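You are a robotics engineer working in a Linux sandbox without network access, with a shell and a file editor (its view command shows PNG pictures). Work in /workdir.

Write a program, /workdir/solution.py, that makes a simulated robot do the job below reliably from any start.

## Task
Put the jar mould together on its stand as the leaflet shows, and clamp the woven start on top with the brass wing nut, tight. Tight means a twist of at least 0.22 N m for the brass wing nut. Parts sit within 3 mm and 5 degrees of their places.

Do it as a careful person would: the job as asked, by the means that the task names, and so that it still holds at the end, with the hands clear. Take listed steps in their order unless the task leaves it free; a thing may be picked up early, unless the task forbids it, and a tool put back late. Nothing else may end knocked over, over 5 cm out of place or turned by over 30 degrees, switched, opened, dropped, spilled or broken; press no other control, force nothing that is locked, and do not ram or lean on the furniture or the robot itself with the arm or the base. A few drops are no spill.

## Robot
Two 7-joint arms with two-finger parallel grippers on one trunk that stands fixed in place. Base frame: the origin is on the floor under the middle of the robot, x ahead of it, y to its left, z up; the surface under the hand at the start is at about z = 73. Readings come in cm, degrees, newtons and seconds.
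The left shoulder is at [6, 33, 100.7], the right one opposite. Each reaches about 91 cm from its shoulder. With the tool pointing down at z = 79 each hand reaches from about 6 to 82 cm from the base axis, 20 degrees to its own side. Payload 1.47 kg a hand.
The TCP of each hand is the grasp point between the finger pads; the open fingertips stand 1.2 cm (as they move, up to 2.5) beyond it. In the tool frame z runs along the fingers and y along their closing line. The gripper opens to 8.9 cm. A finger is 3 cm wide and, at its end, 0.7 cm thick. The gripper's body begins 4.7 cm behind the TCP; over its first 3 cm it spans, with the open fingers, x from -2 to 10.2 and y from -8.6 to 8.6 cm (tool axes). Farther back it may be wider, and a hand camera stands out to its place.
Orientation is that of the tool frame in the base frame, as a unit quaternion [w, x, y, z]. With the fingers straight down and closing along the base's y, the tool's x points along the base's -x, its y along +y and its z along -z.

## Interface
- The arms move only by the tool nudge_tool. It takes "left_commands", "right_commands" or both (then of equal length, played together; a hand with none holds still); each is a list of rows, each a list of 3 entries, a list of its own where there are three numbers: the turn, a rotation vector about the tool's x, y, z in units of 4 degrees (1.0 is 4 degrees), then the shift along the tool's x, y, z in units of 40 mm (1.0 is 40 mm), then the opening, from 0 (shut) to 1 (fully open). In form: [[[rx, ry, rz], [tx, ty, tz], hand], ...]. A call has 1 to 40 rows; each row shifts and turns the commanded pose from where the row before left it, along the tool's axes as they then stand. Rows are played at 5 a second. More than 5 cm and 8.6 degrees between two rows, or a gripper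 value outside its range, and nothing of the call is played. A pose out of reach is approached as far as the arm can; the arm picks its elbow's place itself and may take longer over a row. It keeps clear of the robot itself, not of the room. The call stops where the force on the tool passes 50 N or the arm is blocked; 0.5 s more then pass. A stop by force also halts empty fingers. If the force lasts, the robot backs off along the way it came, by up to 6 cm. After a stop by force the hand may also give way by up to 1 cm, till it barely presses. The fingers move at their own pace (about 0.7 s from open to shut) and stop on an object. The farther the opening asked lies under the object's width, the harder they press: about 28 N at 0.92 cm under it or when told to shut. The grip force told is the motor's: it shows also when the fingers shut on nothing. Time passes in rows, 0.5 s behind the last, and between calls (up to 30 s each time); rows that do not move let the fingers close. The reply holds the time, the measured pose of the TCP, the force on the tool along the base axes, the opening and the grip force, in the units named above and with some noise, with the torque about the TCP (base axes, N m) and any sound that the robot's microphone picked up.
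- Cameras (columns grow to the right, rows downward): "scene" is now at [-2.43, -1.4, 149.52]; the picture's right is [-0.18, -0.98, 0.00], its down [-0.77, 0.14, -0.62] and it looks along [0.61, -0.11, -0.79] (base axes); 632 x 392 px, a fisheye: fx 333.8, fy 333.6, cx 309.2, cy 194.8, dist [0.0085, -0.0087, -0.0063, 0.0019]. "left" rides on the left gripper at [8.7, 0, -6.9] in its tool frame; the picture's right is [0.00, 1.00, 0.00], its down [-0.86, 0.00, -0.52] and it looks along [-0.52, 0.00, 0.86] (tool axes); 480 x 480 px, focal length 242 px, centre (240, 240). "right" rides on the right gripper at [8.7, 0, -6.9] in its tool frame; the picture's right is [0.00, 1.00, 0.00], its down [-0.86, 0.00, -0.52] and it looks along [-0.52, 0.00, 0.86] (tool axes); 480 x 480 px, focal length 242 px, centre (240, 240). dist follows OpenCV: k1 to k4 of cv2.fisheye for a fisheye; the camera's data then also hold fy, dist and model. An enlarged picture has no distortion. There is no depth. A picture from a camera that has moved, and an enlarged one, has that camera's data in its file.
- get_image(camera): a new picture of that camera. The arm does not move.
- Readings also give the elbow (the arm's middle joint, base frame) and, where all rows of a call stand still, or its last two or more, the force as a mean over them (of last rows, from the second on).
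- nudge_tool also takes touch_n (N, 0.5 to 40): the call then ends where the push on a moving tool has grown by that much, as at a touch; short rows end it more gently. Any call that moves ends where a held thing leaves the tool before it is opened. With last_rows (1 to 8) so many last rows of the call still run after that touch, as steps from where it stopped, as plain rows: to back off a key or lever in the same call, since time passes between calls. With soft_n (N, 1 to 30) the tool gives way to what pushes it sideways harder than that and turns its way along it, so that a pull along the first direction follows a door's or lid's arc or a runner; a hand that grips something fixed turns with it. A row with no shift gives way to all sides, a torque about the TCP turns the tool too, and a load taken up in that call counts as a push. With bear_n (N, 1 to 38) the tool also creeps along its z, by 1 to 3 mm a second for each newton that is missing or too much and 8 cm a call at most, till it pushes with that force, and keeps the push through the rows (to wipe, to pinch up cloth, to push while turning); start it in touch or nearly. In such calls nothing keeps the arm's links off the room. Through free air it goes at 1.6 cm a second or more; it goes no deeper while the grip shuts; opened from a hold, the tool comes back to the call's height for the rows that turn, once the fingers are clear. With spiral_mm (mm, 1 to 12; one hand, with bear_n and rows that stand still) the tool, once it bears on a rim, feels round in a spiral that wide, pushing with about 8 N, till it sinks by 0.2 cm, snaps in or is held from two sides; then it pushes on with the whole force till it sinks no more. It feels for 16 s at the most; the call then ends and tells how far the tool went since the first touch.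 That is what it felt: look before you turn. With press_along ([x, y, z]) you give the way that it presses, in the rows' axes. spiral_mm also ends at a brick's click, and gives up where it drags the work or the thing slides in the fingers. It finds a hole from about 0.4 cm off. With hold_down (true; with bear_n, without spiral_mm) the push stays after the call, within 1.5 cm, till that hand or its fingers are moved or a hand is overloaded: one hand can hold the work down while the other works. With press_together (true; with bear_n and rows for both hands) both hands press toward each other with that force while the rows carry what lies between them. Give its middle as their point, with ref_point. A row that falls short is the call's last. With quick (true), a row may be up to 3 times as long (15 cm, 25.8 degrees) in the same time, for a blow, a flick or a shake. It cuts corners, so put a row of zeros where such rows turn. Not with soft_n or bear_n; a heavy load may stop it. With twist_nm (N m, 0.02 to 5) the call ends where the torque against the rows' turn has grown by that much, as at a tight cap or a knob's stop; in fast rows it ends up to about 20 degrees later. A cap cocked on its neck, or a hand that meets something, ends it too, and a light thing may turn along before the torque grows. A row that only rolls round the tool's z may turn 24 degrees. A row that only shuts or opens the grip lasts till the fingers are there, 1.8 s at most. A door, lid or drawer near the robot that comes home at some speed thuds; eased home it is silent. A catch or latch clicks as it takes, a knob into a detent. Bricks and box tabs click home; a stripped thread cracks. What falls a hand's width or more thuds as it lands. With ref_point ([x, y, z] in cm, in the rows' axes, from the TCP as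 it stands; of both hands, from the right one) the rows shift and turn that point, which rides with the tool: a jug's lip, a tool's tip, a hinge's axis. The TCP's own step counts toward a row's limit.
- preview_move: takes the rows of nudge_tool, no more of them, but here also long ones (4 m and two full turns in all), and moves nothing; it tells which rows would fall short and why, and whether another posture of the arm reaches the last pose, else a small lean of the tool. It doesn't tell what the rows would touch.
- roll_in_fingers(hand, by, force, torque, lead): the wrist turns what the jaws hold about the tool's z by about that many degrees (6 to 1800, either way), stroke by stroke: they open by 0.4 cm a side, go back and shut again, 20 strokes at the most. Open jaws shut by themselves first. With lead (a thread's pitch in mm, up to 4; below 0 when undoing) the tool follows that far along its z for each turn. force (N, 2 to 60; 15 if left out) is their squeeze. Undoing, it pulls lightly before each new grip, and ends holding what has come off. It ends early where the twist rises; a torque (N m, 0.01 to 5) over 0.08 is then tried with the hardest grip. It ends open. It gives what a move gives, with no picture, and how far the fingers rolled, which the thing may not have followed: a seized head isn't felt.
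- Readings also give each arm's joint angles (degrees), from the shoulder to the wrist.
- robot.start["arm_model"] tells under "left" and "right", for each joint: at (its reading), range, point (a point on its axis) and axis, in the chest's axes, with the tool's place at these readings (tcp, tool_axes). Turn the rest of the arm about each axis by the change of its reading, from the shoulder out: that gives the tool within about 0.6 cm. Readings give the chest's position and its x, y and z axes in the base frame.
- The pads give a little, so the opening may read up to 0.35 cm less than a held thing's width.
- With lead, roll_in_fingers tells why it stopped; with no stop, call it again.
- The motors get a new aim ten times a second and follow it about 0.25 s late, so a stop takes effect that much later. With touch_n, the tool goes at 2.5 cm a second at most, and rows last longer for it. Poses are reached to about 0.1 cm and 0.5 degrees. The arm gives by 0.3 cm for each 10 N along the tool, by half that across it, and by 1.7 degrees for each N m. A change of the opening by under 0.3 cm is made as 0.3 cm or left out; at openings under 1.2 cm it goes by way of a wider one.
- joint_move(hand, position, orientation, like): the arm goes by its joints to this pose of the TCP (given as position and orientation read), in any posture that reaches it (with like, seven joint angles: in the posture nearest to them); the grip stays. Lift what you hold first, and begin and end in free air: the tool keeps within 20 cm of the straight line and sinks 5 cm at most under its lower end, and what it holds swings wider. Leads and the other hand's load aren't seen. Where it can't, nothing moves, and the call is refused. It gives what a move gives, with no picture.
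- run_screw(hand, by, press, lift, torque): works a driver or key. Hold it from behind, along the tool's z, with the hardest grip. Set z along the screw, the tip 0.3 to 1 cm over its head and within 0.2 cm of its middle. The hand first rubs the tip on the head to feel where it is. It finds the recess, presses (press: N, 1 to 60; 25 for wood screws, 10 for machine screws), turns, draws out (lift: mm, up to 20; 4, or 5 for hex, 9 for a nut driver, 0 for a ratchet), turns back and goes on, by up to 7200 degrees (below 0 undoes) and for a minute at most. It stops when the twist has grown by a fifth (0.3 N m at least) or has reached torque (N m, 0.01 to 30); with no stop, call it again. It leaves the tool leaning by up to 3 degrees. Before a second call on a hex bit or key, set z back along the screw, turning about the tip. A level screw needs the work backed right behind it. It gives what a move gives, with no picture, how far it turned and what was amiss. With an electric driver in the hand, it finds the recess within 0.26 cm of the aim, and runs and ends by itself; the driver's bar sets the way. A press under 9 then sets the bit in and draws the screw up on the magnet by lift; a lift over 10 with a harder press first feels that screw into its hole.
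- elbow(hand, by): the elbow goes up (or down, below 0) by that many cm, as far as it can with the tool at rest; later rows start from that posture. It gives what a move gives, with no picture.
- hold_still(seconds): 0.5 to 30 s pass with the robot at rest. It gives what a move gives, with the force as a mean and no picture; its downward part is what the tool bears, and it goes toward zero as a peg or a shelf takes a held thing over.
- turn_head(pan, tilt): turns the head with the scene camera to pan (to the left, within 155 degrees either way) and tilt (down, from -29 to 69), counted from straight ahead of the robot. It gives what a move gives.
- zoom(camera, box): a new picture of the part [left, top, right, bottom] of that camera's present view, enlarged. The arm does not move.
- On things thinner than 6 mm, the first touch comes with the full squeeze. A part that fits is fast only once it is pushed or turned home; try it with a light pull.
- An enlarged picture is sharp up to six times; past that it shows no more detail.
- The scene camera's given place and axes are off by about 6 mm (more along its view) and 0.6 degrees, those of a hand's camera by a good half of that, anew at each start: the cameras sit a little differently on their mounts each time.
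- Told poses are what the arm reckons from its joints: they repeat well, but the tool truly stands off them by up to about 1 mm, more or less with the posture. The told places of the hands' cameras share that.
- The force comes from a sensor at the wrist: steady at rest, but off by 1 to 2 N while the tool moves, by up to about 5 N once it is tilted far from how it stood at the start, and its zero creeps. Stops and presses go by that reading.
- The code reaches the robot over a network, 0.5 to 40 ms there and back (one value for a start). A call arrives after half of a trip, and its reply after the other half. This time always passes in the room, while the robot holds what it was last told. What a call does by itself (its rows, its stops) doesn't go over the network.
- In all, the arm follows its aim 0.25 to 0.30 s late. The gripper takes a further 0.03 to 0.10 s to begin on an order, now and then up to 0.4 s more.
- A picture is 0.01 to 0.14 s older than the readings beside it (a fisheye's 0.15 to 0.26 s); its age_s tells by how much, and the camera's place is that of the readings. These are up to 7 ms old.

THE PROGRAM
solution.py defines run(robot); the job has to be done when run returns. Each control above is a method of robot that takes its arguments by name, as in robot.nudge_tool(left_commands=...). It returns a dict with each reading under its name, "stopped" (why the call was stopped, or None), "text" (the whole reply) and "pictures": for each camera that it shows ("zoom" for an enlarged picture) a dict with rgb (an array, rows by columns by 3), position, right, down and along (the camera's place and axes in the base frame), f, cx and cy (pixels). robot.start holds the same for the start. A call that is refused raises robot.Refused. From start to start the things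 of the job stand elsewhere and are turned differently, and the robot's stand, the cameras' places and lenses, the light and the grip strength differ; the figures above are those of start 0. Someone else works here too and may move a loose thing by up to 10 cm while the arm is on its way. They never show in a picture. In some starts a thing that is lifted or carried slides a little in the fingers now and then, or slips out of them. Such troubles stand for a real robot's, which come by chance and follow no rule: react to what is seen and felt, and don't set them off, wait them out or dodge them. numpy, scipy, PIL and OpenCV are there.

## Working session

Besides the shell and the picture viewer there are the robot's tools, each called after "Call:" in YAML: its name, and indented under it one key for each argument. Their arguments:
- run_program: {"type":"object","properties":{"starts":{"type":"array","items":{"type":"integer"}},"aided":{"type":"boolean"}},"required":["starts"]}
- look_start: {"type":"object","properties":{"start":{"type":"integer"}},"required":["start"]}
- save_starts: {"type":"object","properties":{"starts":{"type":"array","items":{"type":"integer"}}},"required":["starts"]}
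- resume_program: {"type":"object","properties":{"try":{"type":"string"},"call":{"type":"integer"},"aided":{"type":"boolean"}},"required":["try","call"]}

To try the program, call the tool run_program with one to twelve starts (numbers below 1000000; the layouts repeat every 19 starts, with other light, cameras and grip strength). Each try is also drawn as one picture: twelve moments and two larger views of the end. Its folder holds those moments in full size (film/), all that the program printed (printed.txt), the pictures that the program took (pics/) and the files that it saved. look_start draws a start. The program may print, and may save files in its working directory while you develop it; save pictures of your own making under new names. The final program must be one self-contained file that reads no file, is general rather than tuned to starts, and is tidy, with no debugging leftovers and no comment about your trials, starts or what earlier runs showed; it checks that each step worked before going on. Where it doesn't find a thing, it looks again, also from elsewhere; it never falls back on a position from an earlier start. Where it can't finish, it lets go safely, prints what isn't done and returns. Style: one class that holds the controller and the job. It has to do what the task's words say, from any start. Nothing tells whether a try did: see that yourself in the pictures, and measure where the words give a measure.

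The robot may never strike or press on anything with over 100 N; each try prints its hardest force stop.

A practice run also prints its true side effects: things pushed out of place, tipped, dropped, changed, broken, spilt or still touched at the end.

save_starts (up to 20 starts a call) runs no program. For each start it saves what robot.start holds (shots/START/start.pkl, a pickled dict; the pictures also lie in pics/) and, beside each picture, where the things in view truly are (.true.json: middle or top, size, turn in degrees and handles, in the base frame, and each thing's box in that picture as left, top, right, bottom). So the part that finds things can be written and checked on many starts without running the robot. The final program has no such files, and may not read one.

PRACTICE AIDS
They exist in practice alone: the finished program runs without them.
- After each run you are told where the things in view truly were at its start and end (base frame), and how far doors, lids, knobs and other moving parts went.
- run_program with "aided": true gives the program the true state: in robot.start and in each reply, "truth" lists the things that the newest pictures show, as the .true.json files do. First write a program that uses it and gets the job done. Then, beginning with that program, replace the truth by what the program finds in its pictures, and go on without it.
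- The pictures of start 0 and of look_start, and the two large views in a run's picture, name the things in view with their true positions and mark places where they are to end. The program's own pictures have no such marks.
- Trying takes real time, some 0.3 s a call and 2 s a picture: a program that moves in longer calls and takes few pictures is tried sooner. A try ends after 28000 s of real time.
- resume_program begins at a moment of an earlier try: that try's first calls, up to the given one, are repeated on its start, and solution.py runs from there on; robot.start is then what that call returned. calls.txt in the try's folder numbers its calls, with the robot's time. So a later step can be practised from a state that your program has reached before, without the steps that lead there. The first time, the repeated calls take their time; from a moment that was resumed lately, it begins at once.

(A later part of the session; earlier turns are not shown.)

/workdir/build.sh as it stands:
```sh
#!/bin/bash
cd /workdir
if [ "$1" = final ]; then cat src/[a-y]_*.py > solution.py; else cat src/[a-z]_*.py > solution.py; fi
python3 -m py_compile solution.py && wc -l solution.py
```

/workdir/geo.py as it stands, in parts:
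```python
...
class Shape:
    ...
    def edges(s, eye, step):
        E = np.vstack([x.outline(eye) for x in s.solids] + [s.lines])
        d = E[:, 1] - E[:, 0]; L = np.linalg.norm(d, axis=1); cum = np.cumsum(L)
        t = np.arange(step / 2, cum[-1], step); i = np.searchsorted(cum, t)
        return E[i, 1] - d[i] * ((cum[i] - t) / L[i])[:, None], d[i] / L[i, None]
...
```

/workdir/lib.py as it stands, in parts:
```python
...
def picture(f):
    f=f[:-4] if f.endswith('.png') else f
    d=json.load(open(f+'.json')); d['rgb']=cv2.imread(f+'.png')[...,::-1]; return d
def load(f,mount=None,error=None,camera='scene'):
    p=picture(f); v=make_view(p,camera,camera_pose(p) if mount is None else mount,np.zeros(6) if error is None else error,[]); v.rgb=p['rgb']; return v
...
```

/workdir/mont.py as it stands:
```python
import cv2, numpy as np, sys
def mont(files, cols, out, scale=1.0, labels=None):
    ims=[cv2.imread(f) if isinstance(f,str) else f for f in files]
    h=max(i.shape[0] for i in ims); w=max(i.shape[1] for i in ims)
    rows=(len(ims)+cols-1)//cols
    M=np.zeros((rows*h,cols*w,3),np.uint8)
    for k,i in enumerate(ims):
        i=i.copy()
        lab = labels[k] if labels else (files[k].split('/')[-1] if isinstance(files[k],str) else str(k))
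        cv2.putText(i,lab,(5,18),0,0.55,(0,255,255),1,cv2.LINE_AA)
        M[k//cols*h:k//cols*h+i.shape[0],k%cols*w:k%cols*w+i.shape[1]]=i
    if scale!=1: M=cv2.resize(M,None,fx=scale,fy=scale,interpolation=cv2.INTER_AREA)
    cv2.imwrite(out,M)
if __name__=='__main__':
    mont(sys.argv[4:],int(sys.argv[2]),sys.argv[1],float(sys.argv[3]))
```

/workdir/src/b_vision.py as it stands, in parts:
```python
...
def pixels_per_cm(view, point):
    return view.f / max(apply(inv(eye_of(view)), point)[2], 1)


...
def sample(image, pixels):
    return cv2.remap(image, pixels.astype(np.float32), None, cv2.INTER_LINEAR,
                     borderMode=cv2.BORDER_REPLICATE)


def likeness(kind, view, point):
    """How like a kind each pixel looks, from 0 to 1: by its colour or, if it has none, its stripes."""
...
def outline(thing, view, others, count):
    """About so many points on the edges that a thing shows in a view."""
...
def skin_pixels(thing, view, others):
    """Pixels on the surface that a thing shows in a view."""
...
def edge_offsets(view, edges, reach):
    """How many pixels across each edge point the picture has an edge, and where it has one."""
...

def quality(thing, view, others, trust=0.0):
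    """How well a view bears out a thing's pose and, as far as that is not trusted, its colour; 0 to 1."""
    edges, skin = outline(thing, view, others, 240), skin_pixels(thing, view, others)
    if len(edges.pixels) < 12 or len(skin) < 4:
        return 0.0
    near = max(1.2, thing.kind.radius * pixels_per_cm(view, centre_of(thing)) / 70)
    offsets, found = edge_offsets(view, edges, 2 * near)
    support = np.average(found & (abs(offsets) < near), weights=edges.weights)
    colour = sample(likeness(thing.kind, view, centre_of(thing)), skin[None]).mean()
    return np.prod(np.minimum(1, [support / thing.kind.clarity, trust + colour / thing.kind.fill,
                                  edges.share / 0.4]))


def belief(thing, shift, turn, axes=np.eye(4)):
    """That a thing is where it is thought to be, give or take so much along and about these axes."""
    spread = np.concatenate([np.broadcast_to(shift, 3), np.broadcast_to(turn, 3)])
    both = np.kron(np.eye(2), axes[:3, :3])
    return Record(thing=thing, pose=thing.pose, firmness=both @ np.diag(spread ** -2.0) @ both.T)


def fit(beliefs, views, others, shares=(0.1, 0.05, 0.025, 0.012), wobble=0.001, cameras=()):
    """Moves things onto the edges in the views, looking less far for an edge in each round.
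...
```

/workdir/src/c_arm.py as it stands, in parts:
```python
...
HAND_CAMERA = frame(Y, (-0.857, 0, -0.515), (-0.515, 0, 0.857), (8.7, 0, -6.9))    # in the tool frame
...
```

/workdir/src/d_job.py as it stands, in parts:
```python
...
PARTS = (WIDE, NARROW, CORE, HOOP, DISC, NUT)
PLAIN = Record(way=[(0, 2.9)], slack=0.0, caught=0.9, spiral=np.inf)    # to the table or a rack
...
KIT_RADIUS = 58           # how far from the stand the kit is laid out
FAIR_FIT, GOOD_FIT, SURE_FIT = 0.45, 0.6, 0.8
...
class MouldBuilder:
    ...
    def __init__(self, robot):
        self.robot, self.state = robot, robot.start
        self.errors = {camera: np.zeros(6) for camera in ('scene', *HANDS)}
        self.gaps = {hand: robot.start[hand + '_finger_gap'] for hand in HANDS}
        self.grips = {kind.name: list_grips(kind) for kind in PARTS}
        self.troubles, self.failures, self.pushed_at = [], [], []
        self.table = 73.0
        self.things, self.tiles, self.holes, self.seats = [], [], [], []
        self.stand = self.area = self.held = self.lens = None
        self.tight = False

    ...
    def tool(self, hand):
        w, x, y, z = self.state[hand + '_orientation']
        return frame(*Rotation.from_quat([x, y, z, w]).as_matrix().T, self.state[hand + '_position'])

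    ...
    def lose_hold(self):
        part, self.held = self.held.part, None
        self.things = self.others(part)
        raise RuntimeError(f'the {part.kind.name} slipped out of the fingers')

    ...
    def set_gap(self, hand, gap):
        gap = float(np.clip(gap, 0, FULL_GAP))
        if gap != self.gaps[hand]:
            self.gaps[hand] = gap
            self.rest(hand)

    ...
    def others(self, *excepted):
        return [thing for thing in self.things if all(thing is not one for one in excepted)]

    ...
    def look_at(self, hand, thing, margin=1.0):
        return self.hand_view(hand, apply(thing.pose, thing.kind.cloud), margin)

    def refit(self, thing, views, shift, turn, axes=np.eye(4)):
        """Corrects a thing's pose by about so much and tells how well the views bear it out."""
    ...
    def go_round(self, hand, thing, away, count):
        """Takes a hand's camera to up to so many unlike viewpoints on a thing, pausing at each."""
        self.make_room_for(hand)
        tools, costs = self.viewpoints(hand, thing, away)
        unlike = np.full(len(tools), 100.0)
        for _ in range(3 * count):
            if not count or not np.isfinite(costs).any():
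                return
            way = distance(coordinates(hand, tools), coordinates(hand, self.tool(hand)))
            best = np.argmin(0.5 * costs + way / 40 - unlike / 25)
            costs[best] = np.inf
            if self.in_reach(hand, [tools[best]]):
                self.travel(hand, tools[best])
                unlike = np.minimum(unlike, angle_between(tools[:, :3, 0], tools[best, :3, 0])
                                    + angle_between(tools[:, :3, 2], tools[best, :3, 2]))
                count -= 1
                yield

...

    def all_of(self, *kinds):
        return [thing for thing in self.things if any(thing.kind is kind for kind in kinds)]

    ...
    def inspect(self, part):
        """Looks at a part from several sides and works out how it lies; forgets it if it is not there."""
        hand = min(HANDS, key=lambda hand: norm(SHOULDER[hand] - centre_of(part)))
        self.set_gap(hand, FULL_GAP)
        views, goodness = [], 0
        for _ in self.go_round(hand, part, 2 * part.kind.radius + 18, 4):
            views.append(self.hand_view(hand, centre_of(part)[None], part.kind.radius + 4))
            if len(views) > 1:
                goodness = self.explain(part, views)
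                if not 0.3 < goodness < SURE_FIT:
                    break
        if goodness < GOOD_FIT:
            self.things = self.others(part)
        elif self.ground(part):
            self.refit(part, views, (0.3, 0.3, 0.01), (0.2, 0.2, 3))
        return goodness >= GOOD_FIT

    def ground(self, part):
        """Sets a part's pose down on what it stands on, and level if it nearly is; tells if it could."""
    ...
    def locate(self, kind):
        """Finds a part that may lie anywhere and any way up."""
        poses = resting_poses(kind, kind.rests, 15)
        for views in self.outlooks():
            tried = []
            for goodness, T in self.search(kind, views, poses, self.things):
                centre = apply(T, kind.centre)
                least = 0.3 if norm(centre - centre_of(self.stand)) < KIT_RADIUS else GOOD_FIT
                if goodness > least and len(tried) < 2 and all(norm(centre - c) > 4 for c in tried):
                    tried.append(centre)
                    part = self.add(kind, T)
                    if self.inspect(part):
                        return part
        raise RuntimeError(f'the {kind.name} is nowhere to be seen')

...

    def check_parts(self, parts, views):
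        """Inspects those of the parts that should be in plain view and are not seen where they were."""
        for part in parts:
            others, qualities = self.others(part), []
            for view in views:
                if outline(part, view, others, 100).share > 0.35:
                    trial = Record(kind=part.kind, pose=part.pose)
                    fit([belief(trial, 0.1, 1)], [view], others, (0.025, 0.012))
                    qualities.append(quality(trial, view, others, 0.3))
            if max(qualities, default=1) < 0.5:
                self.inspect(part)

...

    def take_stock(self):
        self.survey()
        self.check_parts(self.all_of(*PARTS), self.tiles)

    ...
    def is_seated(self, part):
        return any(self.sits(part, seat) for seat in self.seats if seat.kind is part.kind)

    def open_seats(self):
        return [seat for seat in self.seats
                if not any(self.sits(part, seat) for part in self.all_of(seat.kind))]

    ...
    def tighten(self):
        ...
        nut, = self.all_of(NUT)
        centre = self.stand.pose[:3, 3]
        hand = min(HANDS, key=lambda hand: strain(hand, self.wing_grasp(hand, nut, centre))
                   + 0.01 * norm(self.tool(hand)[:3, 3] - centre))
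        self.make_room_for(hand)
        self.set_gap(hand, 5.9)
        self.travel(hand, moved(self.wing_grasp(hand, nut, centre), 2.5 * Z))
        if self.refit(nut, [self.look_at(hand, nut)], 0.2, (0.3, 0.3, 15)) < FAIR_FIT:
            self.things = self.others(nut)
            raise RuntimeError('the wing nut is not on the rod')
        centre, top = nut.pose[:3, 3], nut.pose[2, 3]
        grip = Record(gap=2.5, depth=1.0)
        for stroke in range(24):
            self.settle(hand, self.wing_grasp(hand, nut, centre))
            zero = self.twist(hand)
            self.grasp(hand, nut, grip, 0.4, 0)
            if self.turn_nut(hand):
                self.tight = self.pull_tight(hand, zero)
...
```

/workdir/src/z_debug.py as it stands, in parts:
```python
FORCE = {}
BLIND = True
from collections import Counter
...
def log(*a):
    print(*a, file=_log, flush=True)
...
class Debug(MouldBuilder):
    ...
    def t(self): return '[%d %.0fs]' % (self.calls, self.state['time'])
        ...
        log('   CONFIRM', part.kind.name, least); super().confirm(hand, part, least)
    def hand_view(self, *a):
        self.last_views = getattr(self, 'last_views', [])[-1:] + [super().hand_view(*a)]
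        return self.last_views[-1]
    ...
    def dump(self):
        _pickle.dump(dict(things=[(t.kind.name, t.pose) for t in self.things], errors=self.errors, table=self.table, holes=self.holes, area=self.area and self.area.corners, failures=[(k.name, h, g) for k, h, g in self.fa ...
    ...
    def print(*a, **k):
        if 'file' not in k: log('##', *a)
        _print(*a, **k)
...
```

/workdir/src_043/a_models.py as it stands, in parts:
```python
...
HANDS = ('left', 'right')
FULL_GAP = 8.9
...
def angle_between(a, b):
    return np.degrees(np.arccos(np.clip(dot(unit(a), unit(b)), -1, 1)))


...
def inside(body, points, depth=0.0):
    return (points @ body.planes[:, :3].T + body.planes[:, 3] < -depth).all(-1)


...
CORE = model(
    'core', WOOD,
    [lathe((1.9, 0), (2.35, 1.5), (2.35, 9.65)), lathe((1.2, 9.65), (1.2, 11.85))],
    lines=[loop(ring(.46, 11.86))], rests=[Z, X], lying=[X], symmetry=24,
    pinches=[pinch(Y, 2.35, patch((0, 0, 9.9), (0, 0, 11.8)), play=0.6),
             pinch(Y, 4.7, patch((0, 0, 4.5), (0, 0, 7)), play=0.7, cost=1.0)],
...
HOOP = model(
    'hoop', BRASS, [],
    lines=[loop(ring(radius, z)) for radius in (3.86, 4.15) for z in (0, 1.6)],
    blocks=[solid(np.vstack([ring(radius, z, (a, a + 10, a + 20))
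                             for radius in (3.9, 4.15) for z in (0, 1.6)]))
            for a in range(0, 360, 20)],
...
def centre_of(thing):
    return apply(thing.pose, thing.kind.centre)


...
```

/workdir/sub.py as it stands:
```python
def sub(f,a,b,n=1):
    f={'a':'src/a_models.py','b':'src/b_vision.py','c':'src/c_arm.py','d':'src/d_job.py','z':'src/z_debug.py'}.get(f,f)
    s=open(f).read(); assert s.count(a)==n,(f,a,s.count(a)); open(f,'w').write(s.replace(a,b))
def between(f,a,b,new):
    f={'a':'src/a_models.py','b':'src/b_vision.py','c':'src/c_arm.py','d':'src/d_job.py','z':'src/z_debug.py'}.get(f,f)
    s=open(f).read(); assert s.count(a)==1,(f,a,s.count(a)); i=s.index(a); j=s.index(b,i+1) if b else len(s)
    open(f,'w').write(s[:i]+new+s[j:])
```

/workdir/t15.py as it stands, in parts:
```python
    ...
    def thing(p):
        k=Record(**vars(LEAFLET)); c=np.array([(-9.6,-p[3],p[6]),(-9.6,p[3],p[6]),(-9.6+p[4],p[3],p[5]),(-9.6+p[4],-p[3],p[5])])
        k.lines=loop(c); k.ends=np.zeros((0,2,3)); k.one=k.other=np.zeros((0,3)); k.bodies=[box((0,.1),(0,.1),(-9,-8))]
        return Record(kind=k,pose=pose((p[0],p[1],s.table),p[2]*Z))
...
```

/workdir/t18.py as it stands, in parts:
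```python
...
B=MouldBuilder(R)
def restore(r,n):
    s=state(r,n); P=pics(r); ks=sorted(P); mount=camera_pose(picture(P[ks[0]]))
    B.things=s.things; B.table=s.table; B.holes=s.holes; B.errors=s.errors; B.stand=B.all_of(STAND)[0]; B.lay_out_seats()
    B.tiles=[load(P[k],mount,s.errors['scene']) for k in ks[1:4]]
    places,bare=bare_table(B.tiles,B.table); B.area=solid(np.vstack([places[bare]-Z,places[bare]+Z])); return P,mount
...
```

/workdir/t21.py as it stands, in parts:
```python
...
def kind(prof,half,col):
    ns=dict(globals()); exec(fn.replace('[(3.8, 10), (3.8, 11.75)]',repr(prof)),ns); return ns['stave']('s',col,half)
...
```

```bash
cd /workdir; sed -n 134,156p runs/045_start100/log.txt | sed 's/   */ /g' | cut -c1-170; cat t18.py
```

```text
 twist -0.01 [49.08 -1.91 92.85] 5.88 [0.0, 0.0, -0.3] -63.8
 twist -0.01 [49.03 -1.93 92.76] 5.92 [-0.2, -0.2, -0.1] -64.6
 twist -0.01 [49.08 -1.89 92.72] 5.84 [-0.4, -0.1, 0.1] -63.2
 twist -0.01 [49.11 -1.89 92.63] 5.88 [-0.2, -0.1, -0.2] -64.2
 twist -0.01 [49.04 -1.9 92.51] 5.88 [-0.2, -0.2, 0.1] -63.5
 twist -0.01 [49.12 -1.92 92.43] 5.84 [-0.2, 0.0, -0.1] -63.5
 twist -0.01 [49.05 -1.94 92.38] 5.84 [-0.4, -0.1, -0.2] -63.7
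 twist -0.02 [49.15 -1.98 92.28] 5.84 [-0.1, -0.1, -0.4] -63.8
 stop [386 743s] row 15 (right hand): the torque grew by the amoun 0.4 [48.98 -2.01 88.43]
 stop [387 745s] row 2 (right passed 0.4 [48.93 -1.98 88.5 ]
 twist 0.0 [48.96 -1.92 92.28] 0.4 [0.1, 0.3, -0.2] 64.4
 twist 0.11 [48.96 -1.91 92.28] 0.4 [-0.1, -0.1, -0.1] 66.2
 twist 0.09 [48.97 -1.91 92.28] 0.4 [0.0, -0.2, 0.0] 68.4
 twist 0.09 [48.97 -1.91 92.28] 0.4 [0.3, -0.3, -0.3] 70.0
 twist 0.18 [48.97 -1.91 92.28] 0.4 [-0.4, 0.1, -0.1] 72.0
 twist 0.24 [48.97 -1.91 92.28] 0.4 [-0.3, -0.2, -0.1] 73.9
 twist 0.2 [48.97 -1.91 92.28] 0.4 [-0.1, -0.2, -0.1] 75.8
 twist 0.17 [48.97 -1.91 92.28] 0.4 [0.5, -0.4, -0.1] 77.5
 twist 0.35 [48.97 -1.9 92.28] 0.44 [-0.8, -0.2, 0.0] 79.6
 refit [407 766s] d063 q 0.95 d [-0.03 0.02 0.11] [ 0.3 -0.3 0.1] at [48.9 -1.93 88.61] TRUE [49.0, -2.0, 89.8] yaw -42.0 tilt 0
## The mould is together and the wing nut is tight.
END [414 777s] cpu 129
from data import *
class R: start={'left_finger_gap':8.9,'right_finger_gap':8.9}
B=MouldBuilder(R)
def restore(r,n):
    s=state(r,n); P=pics(r); ks=sorted(P); mount=camera_pose(picture(P[ks[0]]))
    B.things=s.things; B.table=s.table; B.holes=s.holes; B.errors=s.errors; B.stand=B.all_of(STAND)[0]; B.lay_out_seats()
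    B.tiles=[load(P[k],mount,s.errors['scene']) for k in ks[1:4]]
    places,bare=bare_table(B.tiles,B.table); B.area=solid(np.vstack([places[bare]-Z,places[bare]+Z])); return P,mount
f=lambda v:np.round(v,1).tolist()
if __name__=='__main__':
  for r,n,k in (('runs/030_start13',91,WIDE),('runs/030_start13',447,NARROW),('runs/030_start13',500,NARROW)):
    restore(r,n); part=min(B.all_of(k),key=lambda p:p.pose[2,2]); B.pushed_at=[]
    for rep in range(3):
        t=time.time(); D=B.drags(part); d=D[0]
        print(n,len(D),round(time.time()-t),'c',f(centre_of(part)),d.hand,round(d.cost,1),'tip',f(d.tip),'shift',f(d.shift),'axis',f(d.tool[:3,2]),'end',f(apply(d.end,k.centre)),f(d.end[:3,2])); B.pushed_at.append(d.tip)
  P,mount=restore('runs/030_start15',794)
  ks=[k for k in sorted(P) if k>773][:3]; B.tiles=[load(P[k],mount,B.errors['scene']) for k in sorted(P) if k>773 and 'zoom' in P[k]][:3]
  B.things=B.others(*B.all_of(CORE)); t=time.time()
  for q,T in B.search(CORE,B.tiles,resting_poses(CORE,CORE.rests,15),B.things)[:6]: print(round(q,2),f(apply(T,CORE.centre)))
  print(time.time()-t)
```

```bash
cd /workdir; ls runs/045_start90/pics | grep "^3[89][0-9]_.*png\|^40[0-9].*png" | tr '\n' ' '; ls runs/045_start90/state3* runs/045_start90/state4*; cat data.py; cd runs/045_start90; python3 ../../mont.py /workdir/v/m.png 4 0.8 $(ls pics/38[0-9]_zoom.png) $(ls pics/39[0-9]_zoom.png)
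```

```text
380_zoom.png 381_zoom.png 382_zoom.png 386_zoom.png 390_zoom.png 395_zoom.png 399_zoom.png 402_zoom.png 406_zoom.png 409_zoom.png runs/045_start90/state313.pkl
runs/045_start90/state332.pkl
runs/045_start90/state350.pkl
runs/045_start90/state385.pkl
runs/045_start90/state402.pkl
runs/045_start90/state417.pkl
runs/045_start90/state435.pkl
runs/045_start90/state464.pkl
runs/045_start90/state481.pkl
runs/045_start90/state498.pkl
from lib import *
import re,ast
def cases(tag,runs):
    out=[]
    for r in runs:
        if not os.path.exists(r+'/log.txt'): continue
        P=dict(zip([int(l.split()[0]) for l in open(r+'/calls.txt') if 'zoom' in l or 'get_image' in l],sorted(glob.glob(r+'/pics/*.png'),key=lambda f:int(os.path.basename(f).split('_')[0]))[3:]))
        L=open(r+'/log.txt').read().split('\n'); hand=None; err=None
        for l in L:
            if l.startswith('calibrated'): err=ast.literal_eval(l[l.index('{'):l.index('}')+1])
            if l.startswith('PICK'): hand='left' if ' left group' in l else 'right'
            m=re.match(r'\s+refit \[(\d+) .*? (d\d+) q (\S+) .* at \[(.*?)\] TRUE (\[.*?\]) yaw (\S+) tilt (\S+)',l)
            if m and os.path.exists(f'{r}/{m[2]}_{tag}.jpg') and int(m[1]) in P:
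                v=load(P[int(m[1])],None,np.array(err[hand]),hand)
                out.append(Record(run=r,n=int(m[1]),v=v,true=np.array(ast.literal_eval(m[5])),tilt=float(m[7]),yaw=float(m[6]),got=np.array(m[4].split(),float),q=float(m[3])))
    return out
KINDS={k.name:k for k in (*PARTS,STAND,RACK,BOARD,PEG,LEAFLET)}
def pics(r):
    return dict(zip([int(l.split()[0]) for l in open(r+'/calls.txt') if 'zoom' in l or 'get_image' in l],sorted(glob.glob(r+'/pics/*.png'),key=lambda f:int(os.path.basename(f).split('_')[0]))[3:]))
def state(r,n=None):
    fs=sorted(glob.glob(r+'/state*.pkl'),key=lambda f:int(re.findall(r'(\d+)\.pkl',f)[0]))
    s=pickle.load(open(fs[0] if n is None else f'{r}/state{n}.pkl','rb')); s['things']=[Record(kind=KINDS[k],pose=T) for k,T in s['things']]; return Record(**s)
def calib_views(r):
    P=pics(r); s=state(r); ks=sorted(P); mount=camera_pose(picture(P[ks[0]]))
    V=[load(P[k],mount,s.errors['scene']) for k in ks[1:5]]
    V+=[load(P[k],None,s.errors[h],h) for h,kk in (('left',ks[5:13]),('right',ks[13:21])) for k in kk]
    return s,V
```

View /workdir/v/m.png

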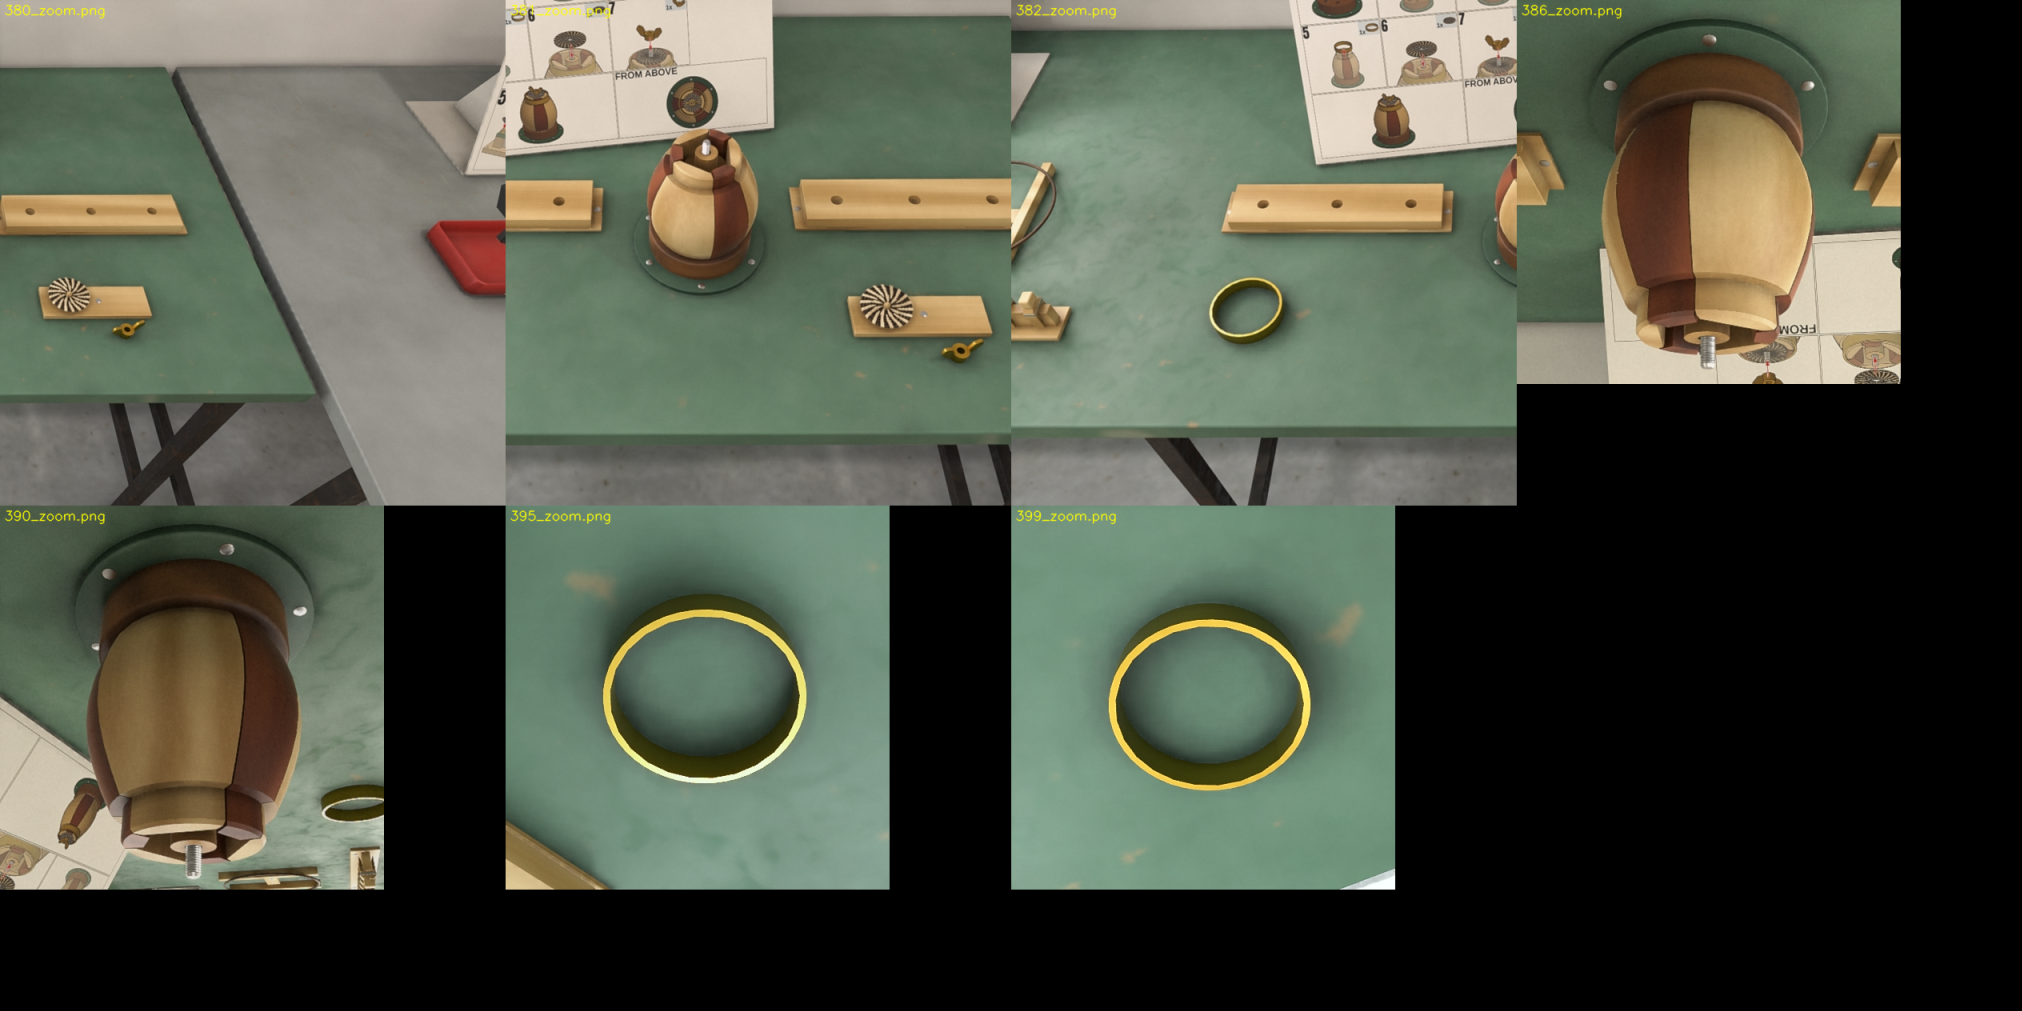

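```bash
cd /workdir; export OMP_NUM_THREADS=1; cat > t26.py <<'EOF'
from t18 import *
r='runs/045_start90'; P,mount=restore(r,385)
ks=[k for k in sorted(P) if 379<k<399]; print(ks)
core=B.all_of(CORE)[0]; ims=[]
for k in ks:
    p=picture(P[k]); hand='left' if k<386 else 'right'
    for hand in HANDS:
        v=load(P[k],None,B.errors[hand],hand); others=B.others(core)
        trial=Record(kind=CORE,pose=core.pose); fit([belief(trial,0.1,1)],[v],others,(0.025,0.012))
        print(k,hand,'share %.2f'%outline(core,v,others,100).share,'q %.2f %.2f'%(quality(trial,v,others,0.3),quality(trial,v,others,1)),'stand %.2f'%quality(B.stand,v,B.things), 'hoop %.2f'%quality(B.all_of(HOOP)[0],v,B.things))
    im=np.ascontiguousarray(v.rgb[...,::-1])
    for u,w in outline(trial,v,others,400).pixels: im[int(w+.5),int(u+.5)]=(255,255,0)
    ims.append(cv2.resize(im,(400,400)))
cv2.imwrite('v/m.png',np.vstack([np.hstack(ims[:3]),np.hstack(ims[3:6])]))
EOF
python3 t26.py
```

```text
[381, 385, 389, 392, 395, 398]
381 left share 0.30 q 0.79 0.79 stand 0.96 hoop 0.98
381 right share 0.30 q 0.78 0.78 stand 0.31 hoop 0.55
385 left share 0.36 q 0.00 0.00 stand 0.95 hoop 0.81
385 right share 0.35 q 0.00 0.00 stand 0.48 hoop 0.49
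389 left share 1.00 q 0.46 0.46 stand 0.08 hoop 0.43
389 right share 1.00 q 0.88 0.88 stand 0.07 hoop 0.54
392 left share 1.00 q 0.85 0.85 stand 0.00 hoop 0.54
392 right share 1.00 q 0.87 0.87 stand 0.00 hoop 0.56
395 left share 1.00 q 0.76 0.76 stand 0.16 hoop 0.52
395 right share 1.00 q 0.83 0.83 stand 0.16 hoop 0.70
398 left share 1.00 q 0.73 0.73 stand 0.17 hoop 0.46
398 right share 1.00 q 0.87 0.87 stand 0.17 hoop 0.65
```

View /workdir/v/m.png

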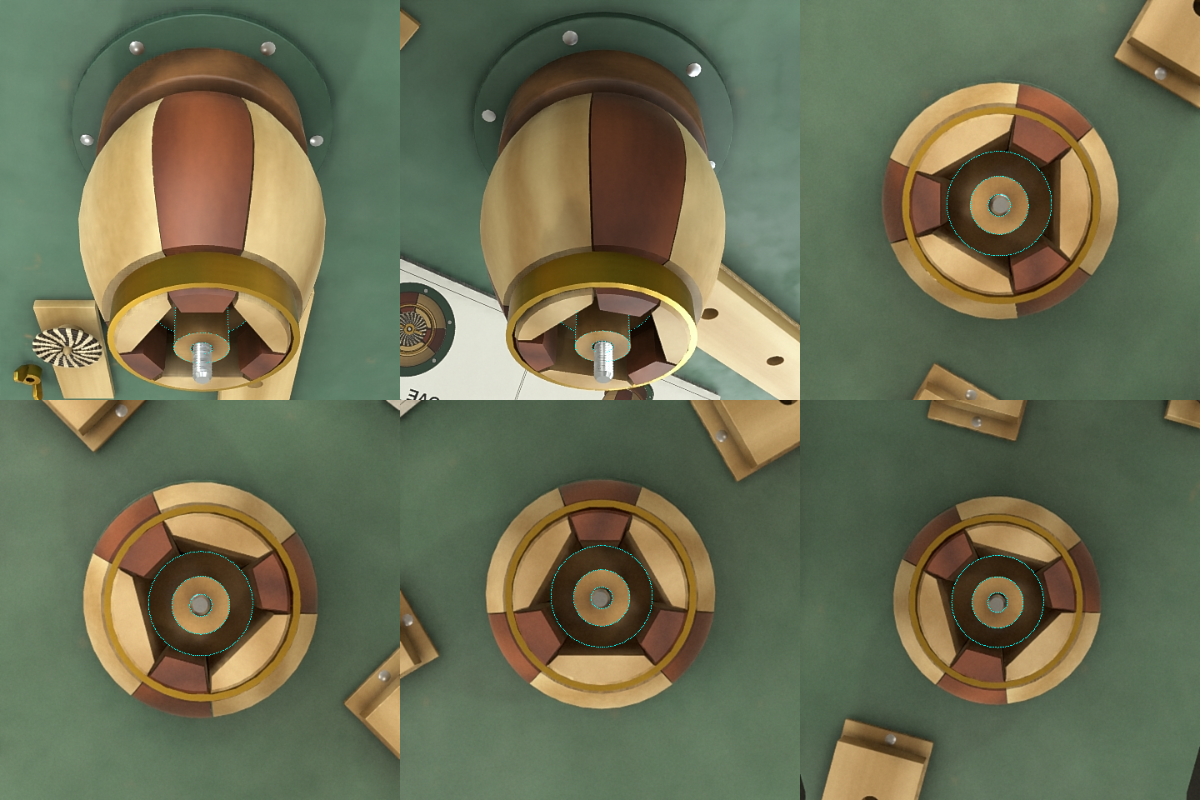

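```bash
cd /workdir; export OMP_NUM_THREADS=1; cat > /tmp/ed.py <<'EOF'
from sub import *
sub('b','''    if len(edges.pixels) < 12 or len(skin) < 4:
        return 0.0
''','''    if len(edges.pixels) < 12:
        return 0.0
''')
sub('b','''    colour = sample(likeness(thing.kind, view, centre_of(thing)), skin[None]).mean()
''','''    colour = sample(likeness(thing.kind, view, centre_of(thing)), skin[None]).mean() if len(skin) > 3 else 1
''')
sub('d','''        part, self.held = self.held.part, None
        self.things = self.others(part)
''','''        part, self.held = self.held.part, None
        self.forget(part)
''')
sub('d','''    def all_of(self, *kinds):''','''    def forget(self, thing):
        self.things = self.others(thing)

    def all_of(self, *kinds):''')
sub('d','''        unlike = np.full(len(tools), 100.0)
''','''        sights, unlike = tools[:, :3] @ HAND_CAMERA[:, 2], np.full(len(tools), 48.0)
''')
sub('d',"way / 40 - unlike / 25)","way / 40 - unlike / 12)")
sub('d','''                unlike = np.minimum(unlike, angle_between(tools[:, :3, 0], tools[best, :3, 0])
                                    + angle_between(tools[:, :3, 2], tools[best, :3, 2]))
''','''                unlike = np.minimum(unlike, angle_between(sights, sights[best]))
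''')
sub('d','''        if goodness < GOOD_FIT:
            self.things = self.others(part)
        elif self.ground(part):
            self.refit(part, views, (0.3, 0.3, 0.01), (0.2, 0.2, 3))
        return goodness >= GOOD_FIT
''','''        if goodness < GOOD_FIT + 0.07 * self.doubts(part.kind, centre_of(part)):
            self.forget(part)
            return False
        if self.ground(part):
            self.refit(part, views, (0.3, 0.3, 0.01), (0.2, 0.2, 3))
        return True

    def doubts(self, kind, centre):
        """From 0 to 3: more where such a part was reached for in vain, and most outside the kit."""
        if norm(centre - centre_of(self.stand)) > KIT_RADIUS:
            return 3
        return min(3, sum(missed is kind and norm(centre - place) < 5 for missed, place in self.misses))
''')
sub('d','''                least = 0.3 if norm(centre - centre_of(self.stand)) < KIT_RADIUS else GOOD_FIT
                if goodness > least and len(tried) < 2 and all(norm(centre - c) > 4 for c in tried):
''','''                if (goodness > 0.3 + 0.1 * self.doubts(kind, centre) and len(tried) < 2
                        and all(norm(centre - other) > 4 for other in tried)):
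''')
between('d','    def check_parts(','    def take_stock(','''    def glances(self, part, views, share):
        """How well each of the views that should show this share of a part has it where it was."""
        others, qualities = self.others(part), []
        for view in views:
            if outline(part, view, others, 100).share > share:
                trial = Record(kind=part.kind, pose=part.pose)
                fit([belief(trial, 0.1, 1)], [view], others, (0.025, 0.012))
                qualities.append(quality(trial, view, others, 0.3))
        return qualities

    def check_parts(self, parts, views):
        """Inspects those of the parts that should be in plain view and are not seen where they were."""
        for part in parts:
            if max(self.glances(part, views, 0.4), default=1) < 0.5:
                self.inspect(part)

    def check_mould(self):
        """Looks from two sides whether the seated parts are still there, and for a lost core inside."""
        seated = [part for part in self.all_of(*PARTS) if self.is_seated(part)]
        if not seated:
            return
        hand = min(HANDS, key=lambda hand: norm(self.tool(hand)[:3, 3] - centre_of(self.stand)))
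        self.set_gap(hand, FULL_GAP)
        views = [self.look_at(hand, self.stand) for _ in self.go_round(hand, self.stand, 30, 2)]
        self.check_parts(seated, views)
        core = Record(kind=CORE, pose=self.stand.pose)
        if not self.all_of(CORE) and max(self.glances(core, views, 0.1), default=0) > GOOD_FIT:
            self.things.append(core)

''')
sub('d','''            self.things = self.others(part)
            raise RuntimeError(f'the {part.kind.name} is not where it was')''','''            self.forget(part)
            self.misses.append((part.kind, centre_of(part)))
            raise RuntimeError(f'the {part.kind.name} is not where it was')''')
sub('d',"            self.things = self.others(nut)\n","            self.forget(nut)\n")
sub('d',"self.troubles, self.failures, self.pushed_at = [], [], []","self.troubles, self.failures, self.misses, self.pushed_at = [], [], [], []")
sub('z',"BLIND = True","BLIND = False")
sub('z',"    def hand_view(self, *a):","""    def glances(self, part, views, share):
        q = super().glances(part, views, share)
        if min(q, default=1) < 0.6 or part.kind is CORE and self.is_seated(part): log('   glance', self.t(), part.kind.name, 'seated' * int(self.is_seated(part)), views and views[0].camera, share, np.round(q, 2))
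        return q
    def check_mould(self):
        self.dump(); super().check_mould()
        if not self.all_of(CORE) or not self.is_seated(self.all_of(CORE)[0]):
            things = self.things; self.things = self.others(*self.all_of(CORE))
            if any(self.is_seated(p) for p in self.all_of(*PARTS)): log('   ABSENT', len(self.open_seats()), np.round(super().glances(Record(kind=CORE, pose=self.stand.pose), self.last_views, 0.1), 2))
            self.things = things
    late = None
    def feel(self, hand, shift, touch, step=0.5):
        if LATE and self.held and touch == 3.5 and self.last_pick.manner is not PLAIN:
            if self.late is None: self.late = Counter(); self.rng2 = np.random.default_rng(int(abs(self.errors['left'][0]) * 1e6))
            key = (self.held.part.kind.name, len(self.open_seats()))
            if self.late[key] < LATE.get(key[0], 0) and (key[1] not in (10, 8, 7, 6)):
                self.late[key] += 1; self.drop_at = self.rng2.uniform(0.0, 0.8)
        return super().feel(hand, shift, touch, step)
    def hand_view(self, *a):""")
sub('z',"BLIND = False\n","BLIND = False\nLATE = {'wide stave':1,'narrow stave':1,'core':1,'hoop':1,'woven start':1,'wing nut':1}\n")
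EOF
python3 /tmp/ed.py; ./build.sh; python3 t26.py; grep -n "self.others(part)$" src/d_job.py
```

```text
2113 solution.py
[381, 385, 389, 392, 395, 398]
381 left share 0.30 q 0.79 0.79 stand 0.96 hoop 0.98
381 right share 0.30 q 0.78 0.78 stand 0.31 hoop 0.55
385 left share 0.36 q 0.77 0.77 stand 0.95 hoop 0.81
385 right share 0.35 q 0.78 0.78 stand 0.48 hoop 0.49
389 left share 1.00 q 0.46 0.46 stand 0.08 hoop 0.43
389 right share 1.00 q 0.88 0.88 stand 0.07 hoop 0.54
392 left share 1.00 q 0.85 0.85 stand 0.12 hoop 0.54
392 right share 1.00 q 0.87 0.87 stand 0.18 hoop 0.56
395 left share 1.00 q 0.76 0.76 stand 0.16 hoop 0.52
395 right share 1.00 q 0.83 0.83 stand 0.16 hoop 0.70
398 left share 1.00 q 0.73 0.73 stand 0.17 hoop 0.46
398 right share 1.00 q 0.87 0.87 stand 0.17 hoop 0.65
```

```bash
cd /workdir; cat > /tmp/ed.py <<'EOF'
from sub import *
between('b','def quality(','def belief(','''def quality(thing, view, others, trust=0.0, share=0.4):
    """How well a view bears out a thing's pose and, as far as that is not trusted, its colour; 0 to 1.

    A view that shows less than this share of the thing's edges counts for less.
    """
    edges, skin = outline(thing, view, others, 240), skin_pixels(thing, view, others)
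    if len(edges.pixels) < 12:
        return 0.0
    near = max(1.2, thing.kind.radius * pixels_per_cm(view, centre_of(thing)) / 70)
    offsets, found = edge_offsets(view, edges, 2 * near)
    support = np.average(found & (abs(offsets) < near), weights=edges.weights)
    colour = sample(likeness(thing.kind, view, centre_of(thing)), skin[None]).mean() if len(skin) > 3 else 1
    return np.prod(np.minimum(1, [support / thing.kind.clarity, trust + colour / thing.kind.fill,
                                  edges.share / share]))


''')
sub('d',"quality(trial, view, others, 0.3))","quality(trial, view, others, 0.3, share))")
sub('d',"max(self.glances(core, views, 0.1), default=0) > GOOD_FIT","min(self.glances(core, views, 0.1), default=0) > GOOD_FIT")
EOF
python3 /tmp/ed.py; ./build.sh
```

```text
2116 solution.py
```

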